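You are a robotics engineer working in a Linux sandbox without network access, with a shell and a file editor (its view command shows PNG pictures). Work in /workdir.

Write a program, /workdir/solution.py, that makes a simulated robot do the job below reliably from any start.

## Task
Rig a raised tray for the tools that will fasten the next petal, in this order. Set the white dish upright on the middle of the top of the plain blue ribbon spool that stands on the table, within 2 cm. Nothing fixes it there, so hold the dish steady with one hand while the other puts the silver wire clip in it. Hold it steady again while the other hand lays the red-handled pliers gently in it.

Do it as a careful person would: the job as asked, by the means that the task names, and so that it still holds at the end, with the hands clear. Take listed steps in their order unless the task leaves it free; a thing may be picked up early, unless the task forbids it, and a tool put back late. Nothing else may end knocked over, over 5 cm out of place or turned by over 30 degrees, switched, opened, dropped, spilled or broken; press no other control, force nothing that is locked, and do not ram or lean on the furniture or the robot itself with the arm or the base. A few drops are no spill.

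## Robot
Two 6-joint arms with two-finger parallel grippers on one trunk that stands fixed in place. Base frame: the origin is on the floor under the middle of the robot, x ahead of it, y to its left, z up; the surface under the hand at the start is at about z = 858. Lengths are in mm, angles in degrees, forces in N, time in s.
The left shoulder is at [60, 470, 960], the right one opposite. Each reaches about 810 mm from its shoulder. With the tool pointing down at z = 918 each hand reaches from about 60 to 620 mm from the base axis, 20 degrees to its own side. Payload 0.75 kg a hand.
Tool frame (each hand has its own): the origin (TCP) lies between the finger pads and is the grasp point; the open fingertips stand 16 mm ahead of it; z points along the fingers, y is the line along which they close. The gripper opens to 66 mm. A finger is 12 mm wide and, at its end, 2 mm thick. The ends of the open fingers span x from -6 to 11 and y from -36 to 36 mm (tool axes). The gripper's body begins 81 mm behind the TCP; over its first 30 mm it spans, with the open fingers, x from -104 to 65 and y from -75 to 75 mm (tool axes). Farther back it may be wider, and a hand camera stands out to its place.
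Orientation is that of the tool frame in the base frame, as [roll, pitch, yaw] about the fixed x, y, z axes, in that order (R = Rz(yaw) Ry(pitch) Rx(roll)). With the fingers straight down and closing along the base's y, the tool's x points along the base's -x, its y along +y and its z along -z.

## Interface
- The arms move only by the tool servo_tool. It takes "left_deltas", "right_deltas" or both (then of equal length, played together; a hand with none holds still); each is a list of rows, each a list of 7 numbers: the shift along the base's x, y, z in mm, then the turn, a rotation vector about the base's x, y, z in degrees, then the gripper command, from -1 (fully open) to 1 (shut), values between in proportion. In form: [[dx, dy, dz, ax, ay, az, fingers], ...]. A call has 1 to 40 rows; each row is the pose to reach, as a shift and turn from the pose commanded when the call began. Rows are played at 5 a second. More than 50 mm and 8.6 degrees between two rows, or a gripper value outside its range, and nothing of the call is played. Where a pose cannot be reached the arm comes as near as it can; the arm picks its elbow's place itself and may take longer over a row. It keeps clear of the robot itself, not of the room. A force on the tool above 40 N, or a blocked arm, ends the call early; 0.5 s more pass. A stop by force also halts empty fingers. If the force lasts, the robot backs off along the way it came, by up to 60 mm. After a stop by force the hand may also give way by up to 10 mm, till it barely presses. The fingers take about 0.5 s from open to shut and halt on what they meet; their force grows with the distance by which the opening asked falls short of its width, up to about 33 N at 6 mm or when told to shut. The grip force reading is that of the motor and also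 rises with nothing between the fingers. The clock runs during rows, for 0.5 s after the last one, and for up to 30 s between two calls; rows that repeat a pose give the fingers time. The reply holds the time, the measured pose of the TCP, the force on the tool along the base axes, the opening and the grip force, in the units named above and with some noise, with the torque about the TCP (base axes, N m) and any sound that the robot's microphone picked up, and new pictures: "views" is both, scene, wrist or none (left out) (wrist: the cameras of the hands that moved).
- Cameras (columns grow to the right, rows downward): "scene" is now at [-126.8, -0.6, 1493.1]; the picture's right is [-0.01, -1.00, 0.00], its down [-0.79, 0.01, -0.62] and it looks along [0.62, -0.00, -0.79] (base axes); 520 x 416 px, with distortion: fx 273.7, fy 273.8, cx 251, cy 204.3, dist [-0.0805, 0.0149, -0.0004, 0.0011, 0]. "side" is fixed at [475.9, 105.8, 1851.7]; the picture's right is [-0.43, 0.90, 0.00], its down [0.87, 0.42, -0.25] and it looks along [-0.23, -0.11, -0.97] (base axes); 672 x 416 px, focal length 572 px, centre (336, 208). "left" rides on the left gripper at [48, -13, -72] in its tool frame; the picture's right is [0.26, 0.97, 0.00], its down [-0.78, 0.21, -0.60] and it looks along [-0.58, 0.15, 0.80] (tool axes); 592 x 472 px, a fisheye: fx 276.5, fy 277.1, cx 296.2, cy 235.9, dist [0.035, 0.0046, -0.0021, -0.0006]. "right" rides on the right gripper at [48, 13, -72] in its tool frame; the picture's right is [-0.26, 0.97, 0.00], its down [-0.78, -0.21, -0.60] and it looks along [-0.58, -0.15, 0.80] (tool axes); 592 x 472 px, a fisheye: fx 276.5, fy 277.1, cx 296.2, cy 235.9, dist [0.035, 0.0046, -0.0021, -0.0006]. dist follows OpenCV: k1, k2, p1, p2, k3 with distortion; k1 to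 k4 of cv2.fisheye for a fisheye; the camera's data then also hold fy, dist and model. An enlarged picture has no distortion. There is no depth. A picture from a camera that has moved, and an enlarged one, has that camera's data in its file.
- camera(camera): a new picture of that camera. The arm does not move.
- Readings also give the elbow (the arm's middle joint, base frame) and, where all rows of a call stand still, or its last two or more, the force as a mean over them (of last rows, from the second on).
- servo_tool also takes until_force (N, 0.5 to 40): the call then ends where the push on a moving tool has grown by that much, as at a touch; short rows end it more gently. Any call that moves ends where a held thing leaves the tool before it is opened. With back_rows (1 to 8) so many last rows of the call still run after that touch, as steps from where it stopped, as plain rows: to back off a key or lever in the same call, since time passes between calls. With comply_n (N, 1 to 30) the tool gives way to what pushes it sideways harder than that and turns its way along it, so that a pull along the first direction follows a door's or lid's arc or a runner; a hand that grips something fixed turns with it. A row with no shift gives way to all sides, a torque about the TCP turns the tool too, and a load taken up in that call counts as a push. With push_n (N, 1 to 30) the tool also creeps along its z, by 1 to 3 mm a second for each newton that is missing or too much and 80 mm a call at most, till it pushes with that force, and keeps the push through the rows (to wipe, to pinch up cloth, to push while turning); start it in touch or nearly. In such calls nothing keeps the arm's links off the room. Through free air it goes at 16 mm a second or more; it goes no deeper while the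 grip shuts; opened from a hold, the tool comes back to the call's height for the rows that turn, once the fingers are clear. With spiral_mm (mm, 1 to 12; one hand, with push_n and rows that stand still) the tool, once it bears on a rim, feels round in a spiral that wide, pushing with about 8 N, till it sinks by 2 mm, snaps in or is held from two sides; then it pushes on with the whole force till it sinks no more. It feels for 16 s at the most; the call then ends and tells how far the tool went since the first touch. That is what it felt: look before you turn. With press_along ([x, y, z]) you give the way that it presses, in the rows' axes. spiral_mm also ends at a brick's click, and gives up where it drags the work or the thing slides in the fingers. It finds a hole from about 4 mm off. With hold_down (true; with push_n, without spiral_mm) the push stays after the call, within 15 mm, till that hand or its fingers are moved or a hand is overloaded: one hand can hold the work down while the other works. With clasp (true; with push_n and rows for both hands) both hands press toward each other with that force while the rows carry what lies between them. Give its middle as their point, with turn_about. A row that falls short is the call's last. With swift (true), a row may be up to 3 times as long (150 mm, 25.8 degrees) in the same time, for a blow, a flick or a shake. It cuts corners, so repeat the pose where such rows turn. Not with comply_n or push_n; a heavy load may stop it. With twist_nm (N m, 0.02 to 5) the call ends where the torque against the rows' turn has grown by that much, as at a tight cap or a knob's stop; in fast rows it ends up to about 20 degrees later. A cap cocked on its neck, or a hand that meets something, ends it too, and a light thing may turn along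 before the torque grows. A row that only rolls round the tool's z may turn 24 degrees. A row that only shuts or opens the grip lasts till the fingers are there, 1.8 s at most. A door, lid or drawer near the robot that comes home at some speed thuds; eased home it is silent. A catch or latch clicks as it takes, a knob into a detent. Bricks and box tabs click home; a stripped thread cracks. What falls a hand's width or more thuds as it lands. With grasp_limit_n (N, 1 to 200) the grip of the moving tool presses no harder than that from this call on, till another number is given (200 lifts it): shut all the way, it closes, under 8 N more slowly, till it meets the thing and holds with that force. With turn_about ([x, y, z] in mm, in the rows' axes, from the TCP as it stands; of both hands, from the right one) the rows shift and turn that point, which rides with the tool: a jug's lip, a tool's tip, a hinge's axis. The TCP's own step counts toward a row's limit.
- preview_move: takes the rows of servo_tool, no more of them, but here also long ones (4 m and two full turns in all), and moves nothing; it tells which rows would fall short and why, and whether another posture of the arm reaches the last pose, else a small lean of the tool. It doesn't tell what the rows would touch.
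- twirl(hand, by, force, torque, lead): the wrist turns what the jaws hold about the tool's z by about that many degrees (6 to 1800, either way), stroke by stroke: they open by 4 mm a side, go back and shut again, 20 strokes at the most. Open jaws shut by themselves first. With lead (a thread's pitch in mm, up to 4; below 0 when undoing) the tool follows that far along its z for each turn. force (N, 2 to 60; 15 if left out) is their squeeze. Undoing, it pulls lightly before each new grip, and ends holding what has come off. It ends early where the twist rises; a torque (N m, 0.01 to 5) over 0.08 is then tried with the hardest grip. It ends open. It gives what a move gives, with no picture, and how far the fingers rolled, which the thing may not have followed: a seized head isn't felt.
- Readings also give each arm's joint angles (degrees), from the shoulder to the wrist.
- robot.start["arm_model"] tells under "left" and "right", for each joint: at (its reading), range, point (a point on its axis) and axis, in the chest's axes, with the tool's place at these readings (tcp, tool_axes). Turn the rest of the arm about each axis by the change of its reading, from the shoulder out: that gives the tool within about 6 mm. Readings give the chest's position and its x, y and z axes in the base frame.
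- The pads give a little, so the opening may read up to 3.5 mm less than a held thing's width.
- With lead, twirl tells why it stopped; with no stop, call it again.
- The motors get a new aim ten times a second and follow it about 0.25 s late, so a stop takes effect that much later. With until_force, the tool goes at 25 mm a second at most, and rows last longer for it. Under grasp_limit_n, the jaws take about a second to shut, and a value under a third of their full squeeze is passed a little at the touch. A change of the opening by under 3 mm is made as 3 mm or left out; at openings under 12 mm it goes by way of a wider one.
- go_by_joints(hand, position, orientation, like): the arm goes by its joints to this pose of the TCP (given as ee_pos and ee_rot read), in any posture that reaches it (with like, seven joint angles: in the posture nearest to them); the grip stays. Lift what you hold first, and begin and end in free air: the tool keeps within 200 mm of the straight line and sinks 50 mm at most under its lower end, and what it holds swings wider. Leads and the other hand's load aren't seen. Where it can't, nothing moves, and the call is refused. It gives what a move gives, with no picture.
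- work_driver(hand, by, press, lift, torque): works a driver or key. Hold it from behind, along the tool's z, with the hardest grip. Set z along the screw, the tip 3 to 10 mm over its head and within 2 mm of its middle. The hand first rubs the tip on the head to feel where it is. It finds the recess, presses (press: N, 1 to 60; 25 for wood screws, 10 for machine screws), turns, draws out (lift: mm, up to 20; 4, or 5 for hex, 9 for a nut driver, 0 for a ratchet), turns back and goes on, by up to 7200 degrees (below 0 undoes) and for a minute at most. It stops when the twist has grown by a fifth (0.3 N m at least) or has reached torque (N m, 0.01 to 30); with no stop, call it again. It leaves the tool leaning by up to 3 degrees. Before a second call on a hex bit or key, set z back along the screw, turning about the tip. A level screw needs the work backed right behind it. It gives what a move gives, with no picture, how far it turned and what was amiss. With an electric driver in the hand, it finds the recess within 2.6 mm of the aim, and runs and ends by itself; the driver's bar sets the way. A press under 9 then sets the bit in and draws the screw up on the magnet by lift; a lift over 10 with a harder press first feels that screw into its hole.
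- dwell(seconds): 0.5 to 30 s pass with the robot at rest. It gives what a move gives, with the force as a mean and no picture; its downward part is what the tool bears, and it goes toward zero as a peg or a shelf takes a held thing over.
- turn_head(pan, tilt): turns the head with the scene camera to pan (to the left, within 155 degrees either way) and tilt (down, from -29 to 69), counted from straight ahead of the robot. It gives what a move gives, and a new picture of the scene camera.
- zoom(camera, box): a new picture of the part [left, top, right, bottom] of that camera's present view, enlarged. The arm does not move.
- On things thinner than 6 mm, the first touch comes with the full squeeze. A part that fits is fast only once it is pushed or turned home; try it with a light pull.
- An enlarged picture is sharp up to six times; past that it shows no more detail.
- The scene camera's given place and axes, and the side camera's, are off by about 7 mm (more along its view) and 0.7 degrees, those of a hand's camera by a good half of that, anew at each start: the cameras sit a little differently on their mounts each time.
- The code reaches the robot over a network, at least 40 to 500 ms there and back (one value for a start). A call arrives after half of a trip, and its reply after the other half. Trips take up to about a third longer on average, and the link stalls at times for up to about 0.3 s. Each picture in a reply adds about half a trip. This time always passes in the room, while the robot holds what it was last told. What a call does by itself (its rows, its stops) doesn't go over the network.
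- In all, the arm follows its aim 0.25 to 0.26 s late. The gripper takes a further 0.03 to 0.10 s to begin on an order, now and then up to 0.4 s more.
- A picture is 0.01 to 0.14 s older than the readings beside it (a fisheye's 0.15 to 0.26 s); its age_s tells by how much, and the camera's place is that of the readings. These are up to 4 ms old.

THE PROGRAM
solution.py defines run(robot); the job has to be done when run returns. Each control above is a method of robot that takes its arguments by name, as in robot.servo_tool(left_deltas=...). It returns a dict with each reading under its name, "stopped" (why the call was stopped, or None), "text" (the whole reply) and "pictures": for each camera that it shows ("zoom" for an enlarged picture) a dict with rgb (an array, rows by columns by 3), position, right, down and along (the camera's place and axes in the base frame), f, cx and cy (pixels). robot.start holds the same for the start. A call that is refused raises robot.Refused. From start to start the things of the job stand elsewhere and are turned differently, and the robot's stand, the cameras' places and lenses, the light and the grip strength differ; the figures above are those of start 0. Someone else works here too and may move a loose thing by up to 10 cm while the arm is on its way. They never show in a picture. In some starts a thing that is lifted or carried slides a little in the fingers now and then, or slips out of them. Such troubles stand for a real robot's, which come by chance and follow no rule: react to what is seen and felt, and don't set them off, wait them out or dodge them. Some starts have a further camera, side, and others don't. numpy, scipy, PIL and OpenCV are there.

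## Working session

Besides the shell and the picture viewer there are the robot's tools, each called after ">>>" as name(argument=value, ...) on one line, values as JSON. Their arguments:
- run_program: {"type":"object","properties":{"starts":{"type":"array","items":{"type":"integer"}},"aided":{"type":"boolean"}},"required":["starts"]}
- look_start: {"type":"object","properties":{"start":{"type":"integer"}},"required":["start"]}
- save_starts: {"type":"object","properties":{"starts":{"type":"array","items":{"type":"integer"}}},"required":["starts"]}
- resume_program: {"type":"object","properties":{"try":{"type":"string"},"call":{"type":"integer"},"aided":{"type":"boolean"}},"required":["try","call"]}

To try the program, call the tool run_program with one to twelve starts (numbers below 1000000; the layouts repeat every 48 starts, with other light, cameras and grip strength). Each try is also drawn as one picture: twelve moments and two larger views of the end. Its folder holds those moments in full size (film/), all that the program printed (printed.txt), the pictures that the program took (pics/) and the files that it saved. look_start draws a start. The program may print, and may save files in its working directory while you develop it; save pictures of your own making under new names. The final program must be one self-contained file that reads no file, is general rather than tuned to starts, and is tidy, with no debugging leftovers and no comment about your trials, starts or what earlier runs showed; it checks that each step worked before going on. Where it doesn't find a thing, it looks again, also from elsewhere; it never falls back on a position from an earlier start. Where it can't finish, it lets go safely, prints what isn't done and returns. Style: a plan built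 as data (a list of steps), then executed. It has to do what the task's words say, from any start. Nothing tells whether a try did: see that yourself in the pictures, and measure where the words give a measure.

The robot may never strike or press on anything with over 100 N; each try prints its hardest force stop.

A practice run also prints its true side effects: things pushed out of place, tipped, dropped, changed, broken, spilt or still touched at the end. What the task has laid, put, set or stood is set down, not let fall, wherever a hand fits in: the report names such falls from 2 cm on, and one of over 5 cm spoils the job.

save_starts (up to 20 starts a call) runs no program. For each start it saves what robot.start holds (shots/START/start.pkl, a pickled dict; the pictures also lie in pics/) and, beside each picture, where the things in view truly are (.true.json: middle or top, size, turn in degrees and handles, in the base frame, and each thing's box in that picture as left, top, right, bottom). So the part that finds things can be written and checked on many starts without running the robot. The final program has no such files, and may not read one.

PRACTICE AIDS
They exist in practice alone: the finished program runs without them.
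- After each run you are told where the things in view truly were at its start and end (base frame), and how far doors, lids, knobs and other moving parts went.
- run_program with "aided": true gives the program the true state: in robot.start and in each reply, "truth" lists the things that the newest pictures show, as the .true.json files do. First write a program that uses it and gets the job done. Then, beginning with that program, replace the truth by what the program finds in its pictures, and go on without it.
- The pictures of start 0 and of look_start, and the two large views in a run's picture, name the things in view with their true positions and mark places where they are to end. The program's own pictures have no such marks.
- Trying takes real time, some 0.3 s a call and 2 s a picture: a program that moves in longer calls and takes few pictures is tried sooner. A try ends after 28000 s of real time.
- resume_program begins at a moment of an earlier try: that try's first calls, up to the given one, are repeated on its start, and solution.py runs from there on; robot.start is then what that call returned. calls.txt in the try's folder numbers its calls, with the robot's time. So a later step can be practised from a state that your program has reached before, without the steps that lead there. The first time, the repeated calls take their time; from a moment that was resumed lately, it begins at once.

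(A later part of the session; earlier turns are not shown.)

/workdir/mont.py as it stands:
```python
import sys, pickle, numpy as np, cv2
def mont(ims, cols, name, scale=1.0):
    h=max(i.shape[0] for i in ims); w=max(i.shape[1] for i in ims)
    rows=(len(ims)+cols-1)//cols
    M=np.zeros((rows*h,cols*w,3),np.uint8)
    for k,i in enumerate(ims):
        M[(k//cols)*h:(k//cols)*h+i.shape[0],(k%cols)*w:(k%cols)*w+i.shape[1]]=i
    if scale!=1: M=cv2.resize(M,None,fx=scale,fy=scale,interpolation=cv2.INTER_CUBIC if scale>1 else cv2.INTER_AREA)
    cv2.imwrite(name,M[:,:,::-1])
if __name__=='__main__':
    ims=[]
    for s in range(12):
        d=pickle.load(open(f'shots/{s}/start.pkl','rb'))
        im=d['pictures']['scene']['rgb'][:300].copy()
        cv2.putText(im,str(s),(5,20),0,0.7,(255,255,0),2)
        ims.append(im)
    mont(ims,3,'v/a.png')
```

```bash
cd /workdir && grep -v "TRUE\|move " runs/011_start0/dev.txt | cut -c1-230 | head -130
```

```text
  0     0 > survey
  6    11       outline (<[372.1  40.  874.8] y0 t0.7>, 1.00)
  6    11     find_bare_spool = <[372.1  40.  874.8] y0 t0.7> 
  6    11       outline (<[ 394.4 -196.   861.2] y0 t0.8>, 1.00)
  6    11       outline (<[ 392.6 -195.3  862.4] y0 t4.6>, 0.63)
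  6    11       outline (<[ 394.5 -196.1  861.1] y0 t0.8>, 1.00)
  6    11       outline (<[ 332.  -159.5  915.4] y1 t17.6>, 0.29)
  6    11     find_dish = <[ 394.4 -196.   861.2] y0 t0.8> 
  6    11   spool <[385.6  41.1 858. ] y0 t0.0> dish <[ 394.4 -196.   858. ] y0 t0.0> off 237.3 head [ 13.5   1.1 -16.8]
  6    11 > gauge_hands
  8    19     look left <[ 385.5  106.  1006.7] y127 t151.1> w 66.0
  8    19       outline (<[368.4  27.3 864.7] y-0 t2.3>, 0.90)
  8    19     find_bare_spool = <[368.4  27.3 864.7] y-0 t2.3> 
 10    22     look left <[ 323.2   58.3 1017.5] y127 t149.7> w 66.0
 10    22       outline (<[365.7  26.3 863.4] y-0 t2.7>, 0.93)
 10    22       outline (<[365.7  26.4 863.4] y-0 t2.3>, 0.92)
 10    22     find_bare_spool = <[365.7  26.3 863.4] y-0 t2.7> 
 10    22     correct left seen-true [-19.9 -14.7   5.4] tilt 2.7 now [18.8  8.1 -4.5] [ 2.6 -0.5 -0.6]
 12    29       outline (<[385.5  41.1 858. ] y0 t0.7>, 0.99)
 12    29       outline (<[385.5  41.1 858. ] y0 t0.7>, 0.99)
 12    29     find_bare_spool = <[385.5  41.1 858. ] y0 t0.7> 
 14    36     look right <[ 393.8  -22.5 1004.1] y-122 t151.2> w 66.0
 14    36       outline (<[374.9  38.8 851.8] y0 t3.4>, 0.89)
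 14    36       outline (<[382.9  23.6 867.9] y0 t8.1>, 0.18)
 14    36     find_bare_spool = <[374.9  38.8 851.8] y0 t3.4> 
 16    40     look right <[ 323.1   18.2 1016.1] y-123 t150.3> w 66.0
 16    40       outline (<[374.4  39.9 857.4] y0 t3.0>, 0.95)
 16    40       outline (<[374.4  39.9 857.4] y0 t3.0>, 0.95)
 16    40     find_bare_spool = <[374.4  39.9 857.4] y0 t3.0> 
 16    40     correct right seen-true [-11.   -1.2  -0.6] tilt 3.0 now [18.7 -1.5  2.5] [ 1.1  2.8 -0.5]
 18    47       outline (<[385.5  41.1 858. ] y0 t0.7>, 0.99)
 18    47       outline (<[385.4  41.1 858. ] y0 t0.7>, 1.00)
 18    47     find_bare_spool = <[385.4  41.1 858. ] y0 t0.7> 
 18    47 > take_dish
 18    47     plan_dish = Move(-2.2 right z=[-0.05, 0.44, -0.9] f0 goal=<[385.4  41.1 926. ] y0 t0.0> [276.0, 0.0, 0.0]) 
 18    47 > pinch_dish right (276.00, False, 0.00)
 21    56     look right <[ 402.8 -266.7  948.4] y-175 t154.1> w 28.0
 21    56       outline (<[ 388.6 -208.2  849.6] y-0 t3.5>, 0.86)
 21    56       outline (<[ 387.8 -221.6  863. ] y-0 t9.3>, 0.59)
 21    56       outline (<[ 388.6 -208.3  849.6] y-0 t3.5>, 0.86)
 21    56       outline (<[ 398.1 -248.   880.4] y-0 t18.7>, 0.15)
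 21    56     find_dish = <[ 388.6 -208.2  849.6] y-0 t3.5> 
 21    56     correct right seen-true [ 0.   0.  -8.4] tilt 3.5 now [15.  -6.1  8.6] [ 3.8  0.7 -0.4]
 23    60     look right <[ 395.7 -275.6  917.9] y-174 t154.0> w 28.0
 23    60       outline (<[ 327.3 -236.9  858.4] y-0 t0.1>, 0.55)
 23    60       outline (<[ 338.2 -243.   860. ] y1 t25.3>, 0.48)
 23    60     find_dish = <[ 327.3 -236.9  858.4] y-0 t0.1> 
 23    60 PRINT Trouble: the dish is not where it was.
 23    60 > let_go_safely
 23    60 > survey
 28    67       outline (<[432.8  45.  839.7] y0 t1.6>, 1.00)
 28    67       outline (<[294.9  48.1 988.6] y0 t8.7>, 0.44)
 28    67     find_dish = None 
 28    67       outline (<[385.7  41.1 857.9] y0 t0.7>, 1.00)
 28    67     find_bare_spool = <[385.7  41.1 857.9] y0 t0.7> 
 28    67       outline (<[ 334.5 -225.5  860.2] y0 t0.8>, 1.00)
 28    67       outline (<[ 334.5 -225.5  860.2] y0 t0.8>, 1.00)
 28    67       outline (<[ 334.5 -225.4  860.2] y0 t0.8>, 1.00)
 28    67       outline (<[ 334.5 -225.5  860.1] y0 t0.8>, 1.00)
 28    67     find_dish = <[ 334.5 -225.5  860.2] y0 t0.8> 
 28    67   spool <[385.7  41.1 858. ] y0 t0.0> dish <[ 334.5 -225.5  858. ] y0 t0.0> off 271.4 head [ 13.5   1.1 -16.8]
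 28    67 > gauge_hands
 28    67 > take_dish
 28    67     plan_dish = Move(-1.9 right z=[-0.05, 0.44, -0.9] f0 goal=<[385.7  41.1 926. ] y0 t0.0> [276.0, 0.0, 0.0]) 
 28    67 > pinch_dish right (276.00, False, 0.00)
 30    75     look right <[ 339.8 -297.7  944.4] y-173 t154.3> w 28.0
 30    75       outline (<[ 328.4 -238.7  858.5] y0 t0.1>, 0.79)
 30    75       outline (<[ 351.7 -255.5  868.6] y1 t15.1>, 0.23)
 30    75       outline (<[ 328.4 -238.7  858.4] y0 t0.1>, 0.79)
 30    75       outline (<[ 326.9 -239.6  857.3] y0 t6.5>, 0.43)
 30    75     find_dish = <[ 328.4 -238.7  858.5] y0 t0.1> 
 30    75     correct right seen-true [0.  0.  0.5] tilt 0.1 now [14.9 -5.9  8.2] [ 3.7  0.6 -0.4]
 32    78     look right <[ 336.6 -305.5  919.1] y-174 t153.9> w 28.0
 32    78       outline (<[ 327.1 -238.4  858.5] y-0 t0.2>, 0.72)
 32    78       outline (<[ 344.4 -262.   861.5] y0 t5.8>, 0.27)
 32    78       outline (<[ 327.1 -238.5  858.5] y-0 t0.1>, 0.72)
 32    78       outline (<[ 326.7 -252.   867.2] y0 t4.8>, 0.52)
 32    78     find_dish = <[ 327.1 -238.4  858.5] y-0 t0.2> 
 32    78     correct right seen-true [0.  0.  0.5] tilt 0.2 now [15.1 -5.8  7.8] [ 3.6  0.7 -0.4]
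 37    95     look right <[ 330.2 -290.   913.6] y-174 t153.6> w 4.2
 37    95       outline (<[ 323.7 -245.8  881.9] y-0 t6.6>, 0.59)
 37    95       outline (<[ 323.7 -245.9  882. ] y-0 t6.6>, 0.59)
 37    95       outline (<[ 294.1 -166.5  891.9] y-0 t5.8>, 0.20)
 37    95     find_dish = <[ 323.7 -245.8  881.9] y-0 t6.6> 
 37    95 > set_dish
 42   109     look right <[394.7  -5.6 973.1] y-174 t147.2> w 4.2
 42   109       outline (<[387.5  36.6 949. ] y-0 t1.4>, 0.47)
 42   109     find_dish = <[387.5  36.6 949. ] y-0 t1.4> 
 42   109       outline (<[380.7  36.8 856.3] y-0 t1.0>, 1.00)
 42   109     find_covered_spool = <[380.7  36.8 856.3] y-0 t1.0> 
 42   109     correct right seen-true [-5.  -4.2 -1.7] tilt 0.0 now [20.1 -1.6  9.5] [ 3.6  0.7 -0.4]
 44   113     look right <[392.6  -3.1 961.3] y-174 t146.5> w 4.2
 44   113       outline (<[384.6  44.3 934.9] y-0 t0.9>, 0.54)
 44   113     find_dish = <[384.6  44.3 934.9] y-0 t0.9> 
 44   113       outline (<[384.9  40.8 858.9] y-0 t1.2>, 1.00)
 44   113     find_covered_spool = <[384.9  40.8 858.9] y-0 t1.2> 
 44   113     correct right seen-true [-0.8 -0.3  0.9] tilt 0.0 now [20.8 -1.3  8.6] [ 3.6  0.7 -0.4]
 53   126     feel right lim 9.0 drift [ 0.6 -0.2] 0.0/-3 1.9/5 2.5/6 2.9/6 4.3/6 6.1/6 6.6/5 7.1/6 7.6/7
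 53   126     -> True
 53   126 > release_dish
 55   133 > survey
 60   141       outline (<[384.5  42.5 927. ] y-0 t0.6>, 0.97)
 60   141       outline (<[364.2  40.9 943.9] y-0 t13.7>, 0.56)
 60   141       outline (<[428.9  45.3 851. ] y-0 t6.2>, 0.57)
 60   141     find_dish = <[384.5  42.5 927. ] y-0 t0.6> 
 61   141       outline (<[384.8  42.6 926.4] y-0 t0.6>, 0.99)
 61   141       outline (<[387.3  41.4 855. ] y0 t0.6>, 1.00)
 61   141     find_covered_spool = <[387.3  41.4 855. ] y0 t0.6> 
 61   141   spool <[384.4  41.2 858. ] y0 t0.0> dish <[385.1  42.6 926. ] y0 t0.0> off 1.5 head [ 13.5   1.1 -16.8]
 61   141 > choose_way clip
 61   141       match (<[387.5 340.  864.5] y112 t0.0>, 0.67)
 61   141     fit_pliers = (<[389.  340.4 864.5] y111 t0.0>, 0.84) 
 61   141       match (<[269.  211.  863.5] y30 t0.0>, 0.44)
 61   141     find_clip = <[267.7 210.7 863.5] y34 t0.0> 
 61   141     direct = Move(-2.1 left z=[-0.36, 0.0, -0.93] f0 goal=<[385.1  42.6 935.5] y108 t12.0> [252.0, 0.0, 0.0]) (10.7s)
 61   141 > take_tool clip
 64   164     look left <[274.4 214.4 929.1] y-145 t158.2> w 40.0
 64   164       match (<[278.4 220.  863.5] y30 t0.0>, 0.25)
 66   168     look left <[278.  220.1 904.4] y-146 t158.6> w 40.0
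 66   168       match (<[258.1 204.5 863.5] y22 t0.0>, 0.22)
 80   189     feel left lim 26.0 drift [-0.7  0. ] 0.0/6 2.5/6 3.7/7 4.9/7 7.2/6 7.9/6 10.2/7 11.5/7 13.0/6 14.6/6 15.4/10 15.5/15 15.5/20 15.5/22
 80   189     -> True
 81   189     look left <[264.9 210.4 874. ] y-143 t158.7> w 40.7
 81   189       match (<[278.4 220.2 863.5] y30 t0.0>, 0.34)
 83   193     look left <[279.2 220.  904.6] y-146 t159.0> w 40.0
 83   193       match (<[280.1 222.3 863.5] y30 t0.0>, 0.23)
 93   209     feel left lim 26.0 drift [-0.6  0.9] 0.0/6 2.1/5 3.7/7 4.8/7 7.2/6 8.8/6 10.0/6 10.6/12 10.6/14 10.6/18
 93   209     -> True
 94   209     look left <[278.9 222.7 874. ] y-146 t158.8> w 40.5
 94   209       match (<[269.5 213.  863.5] y30 t0.0>, 0.30)
```

View /workdir/runs/011_start0/film.png

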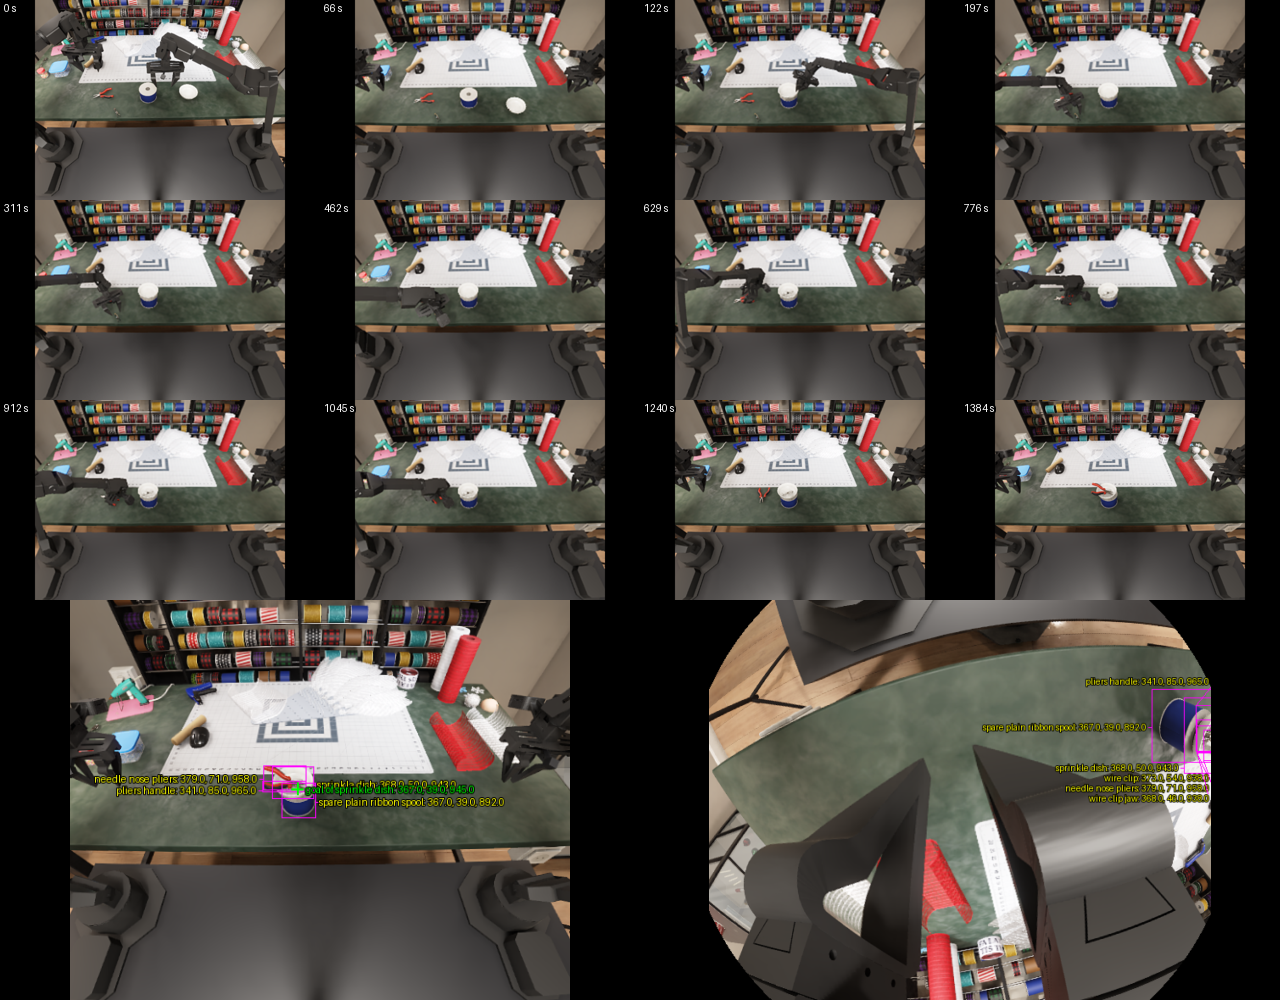

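```bash
cd /workdir && grep -n "PRINT\|STOPPED\|SOUND\|> survey" runs/011_start0/dev.txt | cut -c1-200 | head -60; awk '$1>=255 && $1<=372' runs/011_start0/dev.txt | grep -v outline | cut -c1-220 | head -150
```

```text
1:  0     0 > survey
63: 23    60 PRINT Trouble: the dish is not where it was.
65: 23    60 > survey
143: 55   133 > survey
187:107   230 PRINT Trouble: the fingers do not get round the clip.
190:109   236 > survey
235:156   325 PRINT Trouble: the fingers do not get round the clip.
238:158   332 > survey
282:208   423 PRINT Trouble: the fingers do not get round the clip.
285:210   429 > survey
380:266   589 > survey
415:294   646 SOUND ['heard: thud']
424:298   657 STOPPED stopped in row 22 (left hand): the held thing left the tool; the commanded pose is now the measured one time_s: 657.1
437:298   657 PRINT Trouble: the right arm was stopped (stopped in row 22 (left hand): the held thing left the tool; the commanded pose is now the measured one).
440:299   660 > survey
476:328   723 SOUND ['heard: thud']
477:329   725 STOPPED stopped in row 5 (left hand): the held thing left the tool; the commanded pose is now the measured one time_s: 725.0
491:329   725 PRINT Trouble: the left arm was stopped (stopped in row 5 (left hand): the held thing left the tool; the commanded pose is now the measured one).
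494:330   728 > survey
528:359   785 SOUND ['heard: thud']
529:360   787 STOPPED stopped in row 5 (left hand): the held thing left the tool; the commanded pose is now the measured one time_s: 787.3
542:360   787 PRINT Trouble: the left arm was stopped (stopped in row 5 (left hand): the held thing left the tool; the commanded pose is now the measured one).
545:361   790 > survey
579:390   848 SOUND ['heard: thud']
580:391   851 STOPPED stopped in row 5 (left hand): the held thing left the tool; the commanded pose is now the measured one time_s: 850.6
594:391   851 PRINT Trouble: the left arm was stopped (stopped in row 5 (left hand): the held thing left the tool; the commanded pose is now the measured one).
597:392   854 > survey
632:421   912 SOUND ['heard: thud']
633:422   914 STOPPED stopped in row 4 (left hand): the held thing left the tool; the commanded pose is now the measured one time_s: 913.8
646:422   914 PRINT Trouble: the left arm was stopped (stopped in row 4 (left hand): the held thing left the tool; the commanded pose is now the measured one).
649:423   917 > survey
683:453   978 STOPPED stopped in row 17 (left hand): the held thing left the tool; the commanded pose is now the measured one time_s: 977.8
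696:453   978 SOUND ['heard: thud']
697:453   978 PRINT Trouble: the left arm was stopped (stopped in row 17 (left hand): the held thing left the tool; the commanded pose is now the measured one).
701:454   981 > survey
734:484  1042 SOUND ['heard: thud']
771:497  1091 STOPPED stopped in row 9 (left hand): the held thing left the tool; the commanded pose is now the measured one time_s: 1091.3
787:497  1091 PRINT Trouble: the left arm was stopped (stopped in row 9 (left hand): the held thing left the tool; the commanded pose is now the measured one).
793:500  1101 > survey
829:530  1170 SOUND ['heard: thud']
852:547  1226 > survey
883:573  1288 SOUND ['heard: thud']
965:604  1371 > survey
980:611  1380 PRINT Not done: the clip is in the dish.
981:611  1380 PRINT Not done: the pliers lie in the dish.
255   558       TRUE clip (370.0, 42.0, 970.0) -73.0 11
255   558     move left by 13/5 to [386.2  47.3 980.9] err [-1.1  0.2  2.7] 0.7 ease 15 w 8.5
256   561       TRUE clip (370.0, 43.0, 946.0) -72.0 11
256   561     move left by 24/1 to [386.2  47.3 959.4] err [-0.8  1.7  0.3] 0.5 ease 18 w 8.5
257   562       TRUE clip (370.0, 43.0, 944.0) -73.0 11
258   563       TRUE clip (369.0, 43.0, 941.0) -73.0 11
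261   567       TRUE dish (369.0, 40.0, 944.0) -121.0 3
261   567     feel left lim 18.0 drift [-0.6 -0.9] 0.0/7 1.8/6 4.3/0 4.3/6 4.5/9 4.7/9
261   567     -> True
262   571       TRUE dish (369.0, 40.0, 945.0) -120.0 4
262   571       TRUE clip (369.0, 42.0, 941.0) -73.0 4
263   574     move left by 37/1 to [386.2  47.3 991.9] err [ 1.1 -0.5 -2.2] 0.8 ease 14 w 18.3
264   582     move left by 413/111 to [ 270.  430. 1088.] err [-0.5 -0.8 14.1] 2.2 ease 48 w 18.5
264   582 > release_dish
265   585       TRUE dish (369.0, 41.0, 943.0) -120.0 0
265   585       TRUE clip (369.0, 43.0, 938.0) -73.0 0
266   589     move right by 43/1 to [363.7 -23.5 994.6] err [0.8 0.7 0.3] 0.4 ease 68 w 18.3
266   589 > survey
267   596     move right by 428/32 to [ 270. -430. 1088.] err [-0.5  0.3 12.5] 1.5 ease 54 w 18.3
271   597     find_dish = <[384.7  43.8 926.8] y-0 t0.7> 
272   597     find_covered_spool = <[387.9  41.4 854.1] y0 t0.5> 
272   597   spool <[384.4  41.3 858. ] y0 t0.0> dish <[385.1  43.9 926. ] y0 t0.0> off 2.8 head [ 13.5   1.1 -16.8]
273   597     shows_pliers_in = False 
273   597     shows_clip_in = True 
273   597 > choose_way pliers
273   597       match (<[387.5 340.  864.5] y112 t0.0>, 0.67)
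273   597     fit_pliers = (<[388.4 340.4 864.5] y112 t0.0>, 0.84) 
273   597     direct = Move(-2.4 left z=[0.57, 0.0, -0.82] f1 goal=<[384.7  40.  948.5] y-96 t20.1> [216.0, 0.0, 0.0]) (4.0s)
273   597 > take_tool pliers
275   615     move left by 241/75 to [399.2 313.2 937.8] err [ 1.3 -1.4 -5.7] 0.9 ease 43 w 64.2
276   615     look left <[400.5 311.8 932.2] y111 t144.5> w 64.2
276   615       match (<[388.4 335.4 864.5] y112 t0.0>, 0.74)
276   615     fit_pliers = (<[390.1 336.1 863.5] y109 t0.0>, 0.96) 
277   619     move left by 31/3 to [399.6 308.4 902.8] err [-1.5  1.7 -0.1] 0.4 ease 54 w 64.2
278   619     look left <[398.1 310.  902.7] y109 t145.0> w 64.2
278   619       match (<[387.6 336.1 864.5] y112 t0.0>, 0.76)
278   619     fit_pliers = (<[388.9 337.7 864. ] y110 t0.0>, 0.95) 
279   622     move left by 19/0 to [398.7 310.2 883.8] err [ 0.1 -0.  -0.6] 0.2 ease 59 w 64.2
288   634       TRUE pliers (367.0, 313.0, 864.0) 97.0 0
291   638     feel left lim 26.0 drift [-0.7  1.2] 0.0/6 1.6/6 2.7/5 4.7/6 6.1/5 7.8/5 8.7/6 10.6/5 11.8/6 13.6/6 13.9/7 14.1/9 14.2/13
291   638     -> True
292   638     look left <[398.1 311.3 872.8] y110 t144.8> w 64.3
292   638       match (<[386.4 340.2 864.5] y112 t0.0>, 0.73)
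292   638     fit_pliers = (<[389.1 340.3 866.5] y109 t0.0>, 0.95) 
293   641     move left by 3/0 to [398.1 311.3 873.5] err [ 1.  -0.9  0.5] 0.2 ease 63 w 64.2
294   646       TRUE pliers (371.0, 306.0, 864.0) 105.0 0
294   646 SOUND ['heard: thud']
295   649       TRUE pliers (374.0, 303.0, 893.0) 102.0 3
295   649     move left by 32/0 to [400.3 309.9 909.9] err [ 1.8 -1.7 -1. ] 0.3 ease 53 w 26.8
296   649       TRUE pliers (375.0, 303.0, 893.0) 102.0 3
296   649     look left <[402.1 308.2 908.9] y110 t145.1> w 26.8
296   649     fit_pliers = (<[393.9 331.  896. ] y108 t4.3>, 0.67) 
296   649 > hold_dish
296   649 > pinch_dish right (216.00, False, 0.00)
297   652       TRUE pliers (375.0, 303.0, 894.0) 103.0 3
298   657 STOPPED stopped in row 22 (left hand): the held thing left the tool; the commanded pose is now the measured one time_s: 657.1
298   657       TRUE pliers (368.0, 330.0, 864.0) 89.0 0
298   657 PRINT Trouble: the right arm was stopped (stopped in row 22 (left hand): the held thing left the tool; the commanded pose is now the measured one).
298   657 > let_go_safely
299   660     move left by 40/0 to [403.4 307.7 952.3] err [ -1.2   0.5 -10.5] 1.5 ease 40 w 0.0
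299   660 > survey
300   667     move left by 232/78 to [ 270.  430. 1088.] err [-0.3 -1.3  7.3] 1.0 ease 49 w 0.0
301   673     move right by 362/48 to [ 270. -430. 1088.] err [-0.6 -3.2 10.8] 1.6 ease 54 w 28.3
305   674     find_dish = <[384.7  43.8 926.8] y-0 t0.7> 
306   674     find_covered_spool = <[387.7  41.4 854.5] y0 t0.6> 
306   674   spool <[384.4  41.3 858. ] y0 t0.0> dish <[385.1  43.9 926. ] y0 t0.0> off 2.8 head [ 13.5   1.1 -16.8]
307   674     shows_pliers_in = False 
307   674     shows_clip_in = True 
307   674 > choose_way pliers
307   674       match (<[392.5 357.5 864.5] y104 t0.0>, 0.66)
307   674     fit_pliers = (<[393.2 357.1 864.5] y102 t0.0>, 0.84) 
307   674     direct = Move(-2.4 left z=[0.57, 0.0, -0.82] f1 goal=<[384.7  39.9 948.5] y-96 t20.1> [216.0, 0.0, 0.0]) (3.6s)
307   674 > take_tool pliers
309   691     move left by 229/85 to [399.5 328.5 937.8] err [ 1.2  1.2 -3.6] 1.3 ease 53 w 64.0
310   691     look left <[400.7 329.7 934.2] y102 t145.6> w 64.0
310   691       match (<[398.2 354.6 864.5] y96 t0.0>, 0.73)
310   691     fit_pliers = (<[395.9 353.  865.2] y99 t0.0>, 0.95) 
311   695     move left by 31/3 to [400.6 324.2 902.8] err [-0.5  0.4 -0.4] 0.4 ease 64 w 64.0
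312   695     look left <[400.1 324.5 902.5] y100 t144.7> w 64.0
312   695       match (<[390.9 353.  864.5] y104 t0.0>, 0.74)
312   695     fit_pliers = (<[393.5 354.  864.5] y101 t0.0>, 0.95) 
313   698     move left by 19/2 to [399.2 325.3 883.8] err [-0.2  0.7  0.5] 0.3 ease 69 w 64.0
325   714     feel left lim 26.0 drift [-0.1  0.5] 0.0/6 1.7/5 3.4/6 5.1/7 6.2/5 7.4/4 9.5/5 10.5/6 12.0/6 13.3/5 14.3/8 14.7/9 14.8/10
325   714     -> True
326   714     look left <[398.9 326.5 872.8] y102 t144.9> w 64.0
326   714       match (<[391.  354.  864.5] y104 t0.0>, 0.72)
326   714     fit_pliers = (<[393.5 356.3 867.8] y101 t0.0>, 0.95) 
327   718       TRUE pliers (367.0, 330.0, 864.0) 89.0 0
327   718     move left by 4/0 to [398.9 326.5 873.5] err [-0.1 -1.  -0.4] 0.3 ease 72 w 64.0
328   723       TRUE pliers (370.0, 323.0, 865.0) 100.0 1
328   723 SOUND ['heard: thud']
329   725 STOPPED stopped in row 5 (left hand): the held thing left the tool; the commanded pose is now the measured one time_s: 725.0
329   725       TRUE pliers (367.0, 321.0, 864.0) 74.0 0
329   725 PRINT Trouble: the left arm was stopped (stopped in row 5 (left hand): the held thing left the tool; the commanded pose is now the measured one).
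329   725 > let_go_safely
330   728     move left by 40/0 to [400.8 324.5 933.8] err [ 0.2 -0.6 -2.1] 0.2 ease 54 w 0.0
330   728 > survey
331   735     move left by 230/84 to [ 270.  430. 1088.] err [1.2 0.1 5.8] 1.3 ease 49 w 0.0
335   736     find_dish = <[384.8  43.8 926.7] y-0 t0.7> 
336   736     find_covered_spool = <[388.3  41.5 853.5] y0 t0.5> 
336   736   spool <[384.3  41.3 858. ] y0 t0.0> dish <[385.1  43.9 926. ] y0 t0.0> off 2.8 head [ 13.5   1.1 -16.8]
337   736     shows_pliers_in = False 
337   736     shows_clip_in = True 
337   736 > choose_way pliers
337   736       match (<[397.5 345.  864.5] y88 t0.0>, 0.67)
337   736     fit_pliers = (<[399.1 344.7 864.5] y86 t0.0>, 0.86) 
337   736     direct = Move(-2.4 left z=[0.57, 0.0, -0.82] f1 goal=<[384.7  40.  948.5] y-96 t20.1> [216.0, 0.0, 0.0]) (2.9s)
337   736 > take_tool pliers
339   753     move left by 232/100 to [396.9 315.5 937.8] err [-0.7  0.7 -6.6] 1.4 ease 64 w 64.0
340   753     look left <[396.2 316.2 931.2] y85 t144.7> w 64.0
340   753       match (<[396.6 339.7 864.5] y88 t0.0>, 0.75)
340   753     fit_pliers = (<[399.4 339.8 865.5] y85 t0.0>, 0.95) 
341   756     move left by 28/1 to [396.8 310.6 902.8] err [-1.7  0.1 -0.1] 0.5 ease 74 w 64.0
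342   756     look left <[395.1 310.7 902.7] y85 t144.9> w 64.0
342   756       match (<[396.9 342.3 864.5] y88 t0.0>, 0.74)
342   756     fit_pliers = (<[398.2 341.5 864.2] y86 t0.0>, 0.95) 
343   760     move left by 19/1 to [396.  312.3 883.8] err [0.8 1.1 0.6] 0.4 ease 79 w 64.0
356   778       TRUE pliers (367.0, 321.0, 864.0) 73.0 0
356   778     feel left lim 26.0 drift [0.2 0.5] 0.0/6 0.9/6 1.9/6 4.5/6 5.1/6 7.2/6 9.0/5 11.0/6 11.8/5 13.8/5 15.3/5 15.9/6 16.1/10 16.1/12
356   778     -> True
357   778     look left <[397.  313.9 872.8] y86 t144.6> w 64.1
357   778       match (<[398.2 344.  864.5] y88 t0.0>, 0.71)
357   778     fit_pliers = (<[398.5 344.  868.6] y85 t0.0>, 0.95) 
358   780     move left by 5/0 to [397.  313.9 873.6] err [0.9 0.  0.3] 0.1 ease 82 w 64.0
359   785       TRUE pliers (371.0, 316.0, 864.0) 81.0 0
359   785 SOUND ['heard: thud']
360   787 STOPPED stopped in row 5 (left hand): the held thing left the tool; the commanded pose is now the measured one time_s: 787.3
360   787       TRUE pliers (363.0, 310.0, 864.0) 77.0 0
360   787 PRINT Trouble: the left arm was stopped (stopped in row 5 (left hand): the held thing left the tool; the commanded pose is now the measured one).
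360   787 > let_go_safely
361   790     move left by 40/0 to [400.  312.5 932.6] err [ 1.  -0.6 -3.4] 0.5 ease 67 w 0.0
361   790 > survey
362   798     move left by 237/99 to [ 270.  430. 1088.] err [0.2 0.3 7.7] 1.3 ease 49 w 0.0
366   799     find_dish = <[384.8  43.9 926.7] y-0 t0.7> 
367   799     find_covered_spool = <[388.2  41.5 853.7] y0 t0.5> 
367   799   spool <[384.3  41.3 858. ] y0 t0.0> dish <[385.1  43.9 926. ] y0 t0.0> off 2.8 head [ 13.5   1.1 -16.8]
368   799     shows_pliers_in = False 
368   799     shows_clip_in = True 
368   799 > choose_way pliers
368   799       match (<[395.  335.  864.5] y88 t0.0>, 0.69)
368   799     fit_pliers = (<[394.8 335.  864.5] y88 t0.0>, 0.85) 
368   799     direct = Move(-2.4 left z=[0.57, 0.0, -0.82] f1 goal=<[384.7  39.9 948.5] y-96 t20.1> [216.0, 0.0, 0.0]) (3.1s)
368   799 > take_tool pliers
370   816     move left by 238/98 to [393.7 305.7 937.8] err [-0.4  1.4 -6.8] 1.1 ease 60 w 63.9
371   816     look left <[393.2 307.1 931.1] y87 t144.6> w 63.9
371   816       match (<[394.8 330.  864.5] y88 t0.0>, 0.77)
371   816     fit_pliers = (<[393.5 329.5 864.8] y88 t0.0>, 0.95) 
372   819     move left by 29/1 to [392.5 300.3 902.8] err [-0.5  0.5 -0.1] 0.5 ease 69 w 63.9
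```

```bash
cd /workdir && cat runs/010_start0/dev.txt | cut -c1-200; awk '$1>=478 && $1<=604' runs/011_start0/dev.txt | grep -v "outline\|match" | grep "look\|fit_pl\|feel\|direct\|STOP\|TRUE pliers\|> " | cut -c1-200 | tail -100; ls runs/011_start0/pics | grep png | tr '\n' ' '
```

```text
corr [-0.6  5.5 -3.8] [ 2.5 -0.4  0. ]
 look 70 (array([373.1, 347.2, 863. ]), np.float64(110.1278503457873))
 look 28 (array([372.2, 346.1, 862.2]), np.float64(110.4058489229223))
False 0 200 -21 touch True [ 0.6 -0.8 -1.2]
  closed 37.1 32.5 ([370.0, 315.0, 864.0], 105.0, 0, 17.0)
  lifted 37.1 ([373.0, 314.0, 915.0], 105.0, 0, 17.0) fit [-0.7  3.2  0.5 -0.2 -3.8 -2.7] 17.14756729109049 0.9351165675239056
  down True [-1.8 -0.6 -0.4]
  after ([365.0, 312.0, 864.0], 97.0, 0, -0.0)
 look 70 (array([371.3, 346.1, 862.1]), np.float64(109.45373834832087))
 look 28 (array([370.2, 345.1, 861.3]), np.float64(109.69245282092953))
False 0 10 -21 touch True [ 0.8 -0.7 -0.4]
  closed 36.8 8.2 ([368.0, 314.0, 864.0], 105.0, 0, 17.0)
  lifted 36.5 ([370.0, 311.0, 915.0], 105.0, 1, 17.0) fit [-0.8  1.1  0.7 -0.5 -1.2 -2. ] 16.560599776270774 0.9232269868072096
  down True [-0.9  0.1 -0.1]
  after ([364.0, 310.0, 864.0], 96.0, 0, -0.0)
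 look 70 (array([371.3, 339.8, 859.1]), np.float64(106.43606755460979))
 look 28 (array([369.5, 338.4, 858.9]), np.float64(107.15909687747232))
True -35 200 -21 touch True [-2.7  0.8 -1. ]
  closed 39.3 32.6 ([364.0, 309.0, 864.0], 106.0, 0, 17.0)
  lifted 39.1 ([365.0, 308.0, 912.0], 106.0, 0, 17.0) fit [-1.4 -2.  -2.   0.2 -0.1  0.4] 14.457450359258647 0.9024429471967409
  down True [-2.4  2.   0.6]
  after ([360.0, 308.0, 864.0], 95.0, 0, -0.0)
 look 70 (array([367. , 338.9, 864.9]), np.float64(107.01833148279489))
 look 28 (array([364.3, 336.5, 864.3]), np.float64(108.95279041159304))
False -42 200 -21 touch True [-3.5  0.7 -5.2]
  closed 40.3 32.2 ([359.0, 307.0, 864.0], 106.0, 0, 17.0)
  lifted 40.1 ([360.0, 307.0, 912.0], 106.0, 0, 17.0) fit [ 0.2 -1.3  3.9 -0.5  3.2 -0.3] 20.903141892822696 0.8225526912779896
  down True [-0.9  1.9  0.7]
  after ([357.0, 307.0, 864.0], 95.0, 0, -0.0)
 look 70 (array([366.6, 345.5, 862.3]), np.float64(107.12510966910604))
 look 28 (array([364.3, 344.1, 859.8]), np.float64(108.35857313863164))
False 35 200 -21 touch True [-1.  -0.5  0.4]
  closed 36.0 32.7 ([356.0, 305.0, 865.0], 101.0, 0, 17.0)
  lifted 36.0 ([361.0, 306.0, 913.0], 101.0, 1, 17.0) fit [ 0.1 -0.7 -0.9  1.3  7.2 -2.9] 15.864782913505929 0.9393848045081812
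  down True [-1.3 -0.5  1. ]
  after ([355.0, 303.0, 864.0], 93.0, 0, -0.0)
 look 70 (array([363.8, 336.7, 861.5]), np.float64(104.45893784036504))
 look 28 (array([362.5, 335.2, 862.9]), np.float64(104.88773341981681))
False 0 200 -30 touch True [ 0.5  0.2 -2.3]
  closed 38.6 32.4 ([358.0, 299.0, 864.0], 99.0, 0, 17.0)
  lifted 38.6 ([362.0, 298.0, 914.0], 99.0, 0, 17.0) fit [ 0.  -2.9 -0.4 -1.3 -3.9 -2. ] 17.314284386535107 0.9385660099080062
  down True [-2.7 -0.3  0.2]
  after ([353.0, 296.0, 864.0], 91.0, 0, -0.0)
490  1056     look right <[331.4   4.3 986.8] y126 t154.5> w 28.3
490  1056     find_dish = <[384.2  44.5 925.6] y-0 t0.1> 
492  1062       TRUE pliers (380.0, 258.0, 899.0) 43.0 6
493  1066       TRUE pliers (380.0, 258.0, 900.0) 43.0 7
493  1066 > lay_tool pliers
494  1070       TRUE pliers (379.0, 256.0, 1025.0) 43.0 7
495  1080       TRUE pliers (380.0, 182.0, 1009.0) 102.0 35
496  1088       TRUE pliers (385.0, 85.0, 1024.0) -127.0 28
497  1091 STOPPED stopped in row 9 (left hand): the held thing left the tool; the commanded pose is now the measured one time_s: 1091.3
497  1091       TRUE pliers (371.0, 174.0, 864.0) 98.0 0
497  1091 > let_go_safely
500  1101 > survey
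506  1115     find_dish = <[383.8  46.6 926.9] y-0 t0.6> 
507  1115     find_covered_spool = <[388.3  41.5 853.4] y0 t0.4> 
507  1115   spool <[384.2  41.3 858. ] y0 t0.0> dish <[384.4  46.6 926. ] y0 t0.0> off 5.3 head [ 13.5   1.1 -16.8]
509  1115 > choose_way pliers
509  1115     fit_pliers = (<[395.1 202.4 864.5] y110 t0.0>, 0.87) 
509  1115     direct = Move(-13.3 left z=[0.36, 0.0, -0.93] f0 goal=<[387.6  44.3 948.5] y-36 t20.1> [348.0, 1.0, 35.0]) (2.4s)
509  1115     detour = Move(-2.5 left z=[0.0, 0.0, -1.0] f0 goal=<[399.  202.  864.5] y180 t0.0> None) (6.1s)
509  1115 > take_tool pliers
512  1140     look left <[401.5 184.1 931. ] y-70 t178.0> w 64.0
512  1140     fit_pliers = (<[393.8 202.1 866.5] y108 t0.0>, 0.95) 
514  1143     look left <[397.4 184.8 901.9] y-72 t179.4> w 64.0
514  1143     fit_pliers = (<[393.9 203.  865.6] y109 t0.0>, 0.95) 
527  1163     feel left lim 26.0 drift [1.1 0.4] 0.0/7 1.0/6 2.4/6 3.7/6 4.9/6 7.3/6 8.9/7 11.0/6 12.3/6 13.4/6 14.9/6 15.1/11 15.2/15
527  1163     -> True
528  1163     look left <[402.2 186.7 874. ] y-71 t179.7> w 64.0
528  1163     fit_pliers = (<[394.  205.5 866. ] y109 t0.0>, 0.94) 
530  1170       TRUE pliers (376.0, 176.0, 866.0) 105.0 0
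531  1173       TRUE pliers (377.0, 175.0, 895.0) 105.0 0
532  1173     look left <[404.9 185.  905.8] y-70 t179.6> w 38.2
532  1173     fit_pliers = (<[397.1 206.7 893.9] y107 t2.8>, 0.94) 
532  1173 > put_down left <[422.6 203.  875.3] y2 t177.6>
533  1182       TRUE pliers (378.0, 192.0, 898.0) 46.0 6
534  1191       TRUE pliers (411.0, 203.0, 897.0) -85.0 11
535  1200       TRUE pliers (412.0, 189.0, 889.0) -176.0 6
536  1204       TRUE pliers (411.0, 189.0, 889.0) 178.0 6
537  1206       TRUE pliers (408.0, 190.0, 881.0) 178.0 3
538  1208       TRUE pliers (408.0, 190.0, 880.0) 178.0 3
540  1211       TRUE pliers (409.0, 190.0, 880.0) 178.0 3
541  1212       TRUE pliers (409.0, 190.0, 879.0) 178.0 3
542  1213       TRUE pliers (408.0, 191.0, 877.0) 178.0 3
544  1216       TRUE pliers (409.0, 190.0, 877.0) 178.0 2
545  1217       TRUE pliers (409.0, 190.0, 876.0) 178.0 2
545  1217     feel left lim 24.0 drift [ 0.4 -0.4] 0.0/-2 0.8/-2 0.8/-1 1.0/3 1.7/4 3.5/1 3.6/2 3.9/4 4.8/5
545  1217     -> True
546  1223       TRUE pliers (414.0, 188.0, 864.0) 170.0 0
547  1226 > survey
553  1240     find_dish = <[383.7  46.6 926.9] y-0 t0.6> 
554  1240     find_covered_spool = <[388.7  41.6 852.8] y0 t0.4> 
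554  1240   spool <[384.1  41.3 858. ] y0 t0.0> dish <[384.4  46.6 926. ] y0 t0.0> off 5.3 head [ 13.5   1.1 -16.8]
554  1240 > choose_way pliers
554  1240     fit_pliers = (<[409.8 205.7 864.5] y-178 t0.0>, 0.92) 
554  1240     direct = Move(-2.4 left z=[0.57, 0.0, -0.82] f1 goal=<[384.   42.7 948.5] y-96 t20.1> [216.0, 0.0, 0.0]) (2.9s)
554  1240 > take_tool pliers
557  1256     look left <[440.1 206.3 930.8] y-177 t144.7> w 64.2
557  1256     fit_pliers = (<[409.8 200.9 863.1] y-179 t0.0>, 0.95) 
559  1259     look left <[438.4 202.  902.1] y-179 t144.8> w 64.2
559  1259     fit_pliers = (<[409.7 202.5 862.7] y-178 t0.0>, 0.94) 
570  1276     feel left lim 26.0 drift [0.1 0.5] 0.0/4 1.9/5 3.3/6 4.4/6 5.7/6 6.6/6 8.1/7 9.3/5 10.4/7 10.6/9 10.8/13
570  1276     -> True
571  1276     look left <[438.5 203.9 872.8] y-179 t144.9> w 64.0
571  1276     fit_pliers = (<[409.8 204.7 864.3] y-178 t0.0>, 0.94) 
573  1288       TRUE pliers (413.0, 187.0, 864.0) 180.0 0
574  1291       TRUE pliers (414.0, 187.0, 894.0) 180.0 0
575  1291       TRUE pliers (414.0, 187.0, 895.0) 180.0 0
575  1291     look left <[438.1 203.  903.2] y-179 t144.6> w 41.3
575  1291     fit_pliers = (<[407.5 201.3 894.3] y-178 t0.7>, 0.93) 
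575  1291 > hold_dish
575  1291 > pinch_dish right (216.00, False, 0.00)
576  1294       TRUE pliers (415.0, 187.0, 895.0) 180.0 0
577  1301       TRUE pliers (415.0, 186.0, 898.0) 180.0 0
578  1301     look right <[ 327.9    5.9 1001.9] y127 t155.5> w 27.7
578  1301     find_dish = <[385.3  46.  925.9] y0 t0.1> 
580  1304     look right <[331.4   8.2 986.3] y126 t153.8> w 27.7
580  1304     find_dish = <[383.6  47.4 925.9] y-0 t0.1> 
581  1307       TRUE pliers (415.0, 186.0, 899.0) 180.0 0
582  1310       TRUE pliers (416.0, 186.0, 900.0) 180.0 0
583  1314 > lay_tool pliers
584  1317       TRUE pliers (406.0, 161.0, 892.0) -166.0 9
585  1320       TRUE pliers (412.0, 159.0, 999.0) -165.0 8
586  1328       TRUE pliers (381.0, 66.0, 996.0) -99.0 26
587  1330       TRUE pliers (382.0, 63.0, 999.0) -98.0 23
588  1330     look left <[ 388.2   68.1 1014.8] y-91 t160.8> w 40.3
588  1330     fit_pliers = (<[385.5  44.1 995. ] y-96 t20.5>, 0.91) 
588  1330     find_dish = <[385.   47.7 930.2] y0 t6.4> 
589  1335       TRUE pliers (373.0, 68.0, 987.0) -96.0 19
590  1338       TRUE pliers (372.0, 68.0, 969.0) -96.0 18
593  1342       TRUE pliers (372.0, 68.0, 966.0) -96.0 18
595  1345       TRUE pliers (373.0, 68.0, 964.0) -96.0 18
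596  1346       TRUE pliers (372.0, 68.0, 962.0) -96.0 18
597  1347       TRUE pliers (372.0, 68.0, 961.0) -97.0 19
598  1349       TRUE pliers (372.0, 68.0, 961.0) -97.0 18
599  1350       TRUE pliers (373.0, 68.0, 961.0) -97.0 18
599  1350     feel left lim 18.0 drift [ 0.5 -0.9] 0.0/-3 0.1/0 0.7/5 2.8/6 3.2/5 5.0/6 7.3/7 8.0/8 8.2/9 8.5/10
599  1350     -> True
600  1354       TRUE pliers (375.0, 71.0, 961.0) -103.0 24
602  1364 > release_dish
603  1368       TRUE pliers (379.0, 71.0, 958.0) -101.0 21
604  1371 > survey
000_left.png 000_right.png 000_scene.png 000_side.png 004_scene.png 005_zoom.png 006_zoom.png 007_zoom.png 010_left.png 012_left.png 015_zoom.png 018_right.png 020_right.png 023_zoom.png 027_right.png 029_right.png 032_scene.png 033_zoom.png 034_zoom.png 035_zoom.png 038_right.png 040_right.png 047_right.png 054_right.png 056_right.png 073_scene.png 074_zoom.png 075_zoom.png 076_zoom.png 077_zoom.png 081_left.png 084_left.png 101_left.png 103_left.png 116_left.png 118_left.png 130_left.png 135_scene.png 136_zoom.png 137_zoom.png 138_zoom.png 139_zoom.png 142_left.png 144_left.png 156_left.png 158_left.png 171_left.png 174_left.png 184_left.png 189_scene.png 190_zoom.png 191_zoom.png 192_zoom.png 193_zoom.png 197_left.png 199_left.png 212_left.png 214_left.png 227_left.png 229_left.png 241_left.png 245_scene.png 246_zoom.png 247_zoom.png 248_zoom.png 249_zoom.png 253_left.png 255_left.png 267_left.png 274_left.png 277_right.png 279_right.png 291_left.png 306_scene.png 307_zoom.png 308_zoom.png 309_zoom.png 310_zoom.png 311_zoom.png 314_left.png 316_left.png 331_left.png 335_left.png 342_scene.png 343_zoom.png 344_zoom.png 345_zoom.png 346_zoom.png 347_zoom.png 350_left.png 352_left.png 367_left.png 373_scene.png 374_zoom.png 375_zoom.png 376_zoom.png 377_zoom.png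 378_zoom.png 381_left.png 383_left.png 399_left.png 405_scene.png 406_zoom.png 407_zoom.png 408_zoom.png 409_zoom.png 410_zoom.png 413_left.png 415_left.png 430_left.png 437_scene.png 438_zoom.png 439_zoom.png 440_zoom.png 441_zoom.png 442_zoom.png 445_left.png 447_left.png 462_left.png 469_scene.png 470_zoom.png 471_zoom.png 472_zoom.png 473_zoom.png 474_zoom.png 477_left.png 479_left.png 495_left.png 501_scene.png 502_zoom.png 503_zoom.png 504_zoom.png 505_zoom.png 506_zoom.png 510_left.png 512_left.png 527_left.png 532_left.png 534_right.png 536_right.png 550_scene.png 551_zoom.png 552_zoom.png 553_zoom.png 554_zoom.png 555_zoom.png 556_zoom.png 559_left.png 561_left.png 575_left.png 579_left.png 598_scene.png 599_zoom.png 600_zoom.png 601_zoom.png 602_zoom.png 605_left.png 607_left.png 619_left.png 623_left.png 626_right.png 628_right.png 637_left.png 656_scene.png 657_zoom.png 658_zoom.png 659_zoom.png 660_zoom.png 661_zoom.png 
```

```bash
cd /workdir && tail -22 runs/011_start0/dev.txt | cut -c1-200; python3 -c "
from mont import *
ims=[cv2.imread(f'runs/011_start0/pics/{n}_left.png')[:,:,::-1] for n in ('331','335','527','532','619','623')]
mont(ims,2,'v/a.png')"
```

```text
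602  1364 > release_dish
603  1368       TRUE dish (368.0, 50.0, 943.0) -112.0 0
603  1368       TRUE clip (373.0, 54.0, 938.0) -57.0 0
603  1368       TRUE pliers (379.0, 71.0, 958.0) -101.0 21
604  1371     move right by 43/0 to [328.2   5.8 994.6] err [-1.2 -3.3 -3.8] 1.1 ease 69 w 21.1
604  1371 > survey
605  1378     move right by 447/59 to [ 270. -430. 1088.] err [-0.3  2.1 14.9] 2.6 ease 53 w 21.1
609  1380       outline (<[382.8  52.1 927.1] y-0 t0.7>, 0.91)
609  1380       outline (<[410.6  48.4 869.6] y-0 t5.5>, 0.62)
609  1380       outline (<[377.2  51.3 931.3] y0 t4.7>, 0.64)
609  1380     find_dish = <[382.8  52.1 927.1] y-0 t0.7> 
610  1380       outline (<[382.9  51.9 926.8] y-0 t0.6>, 0.91)
610  1380       outline (<[386.6  41.2 856.2] y0 t0.6>, 0.99)
610  1380     find_covered_spool = <[386.6  41.2 856.2] y0 t0.6> 
610  1380   spool <[384.7  41.2 858. ] y0 t0.0> dish <[383.7  52.  926. ] y0 t0.0> off 10.8 head [ 13.5   1.1 -16.8]
611  1380     shows_pliers_in = True 
611  1380       match (<[535.  170.  864.5] y40 t0.0>, 0.22)
611  1380     fit_pliers = (<[534.5 170.8 864.5] y40 t0.0>, 0.49) 
611  1380       match (<[ 237.  -109.   863.5] y105 t0.0>, 0.15)
611  1380     find_clip = <[ 237.  -108.4  863.5] y91 t0.0> 
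611  1380 PRINT Not done: the clip is in the dish.
611  1380 PRINT Not done: the pliers lie in the dish.
```

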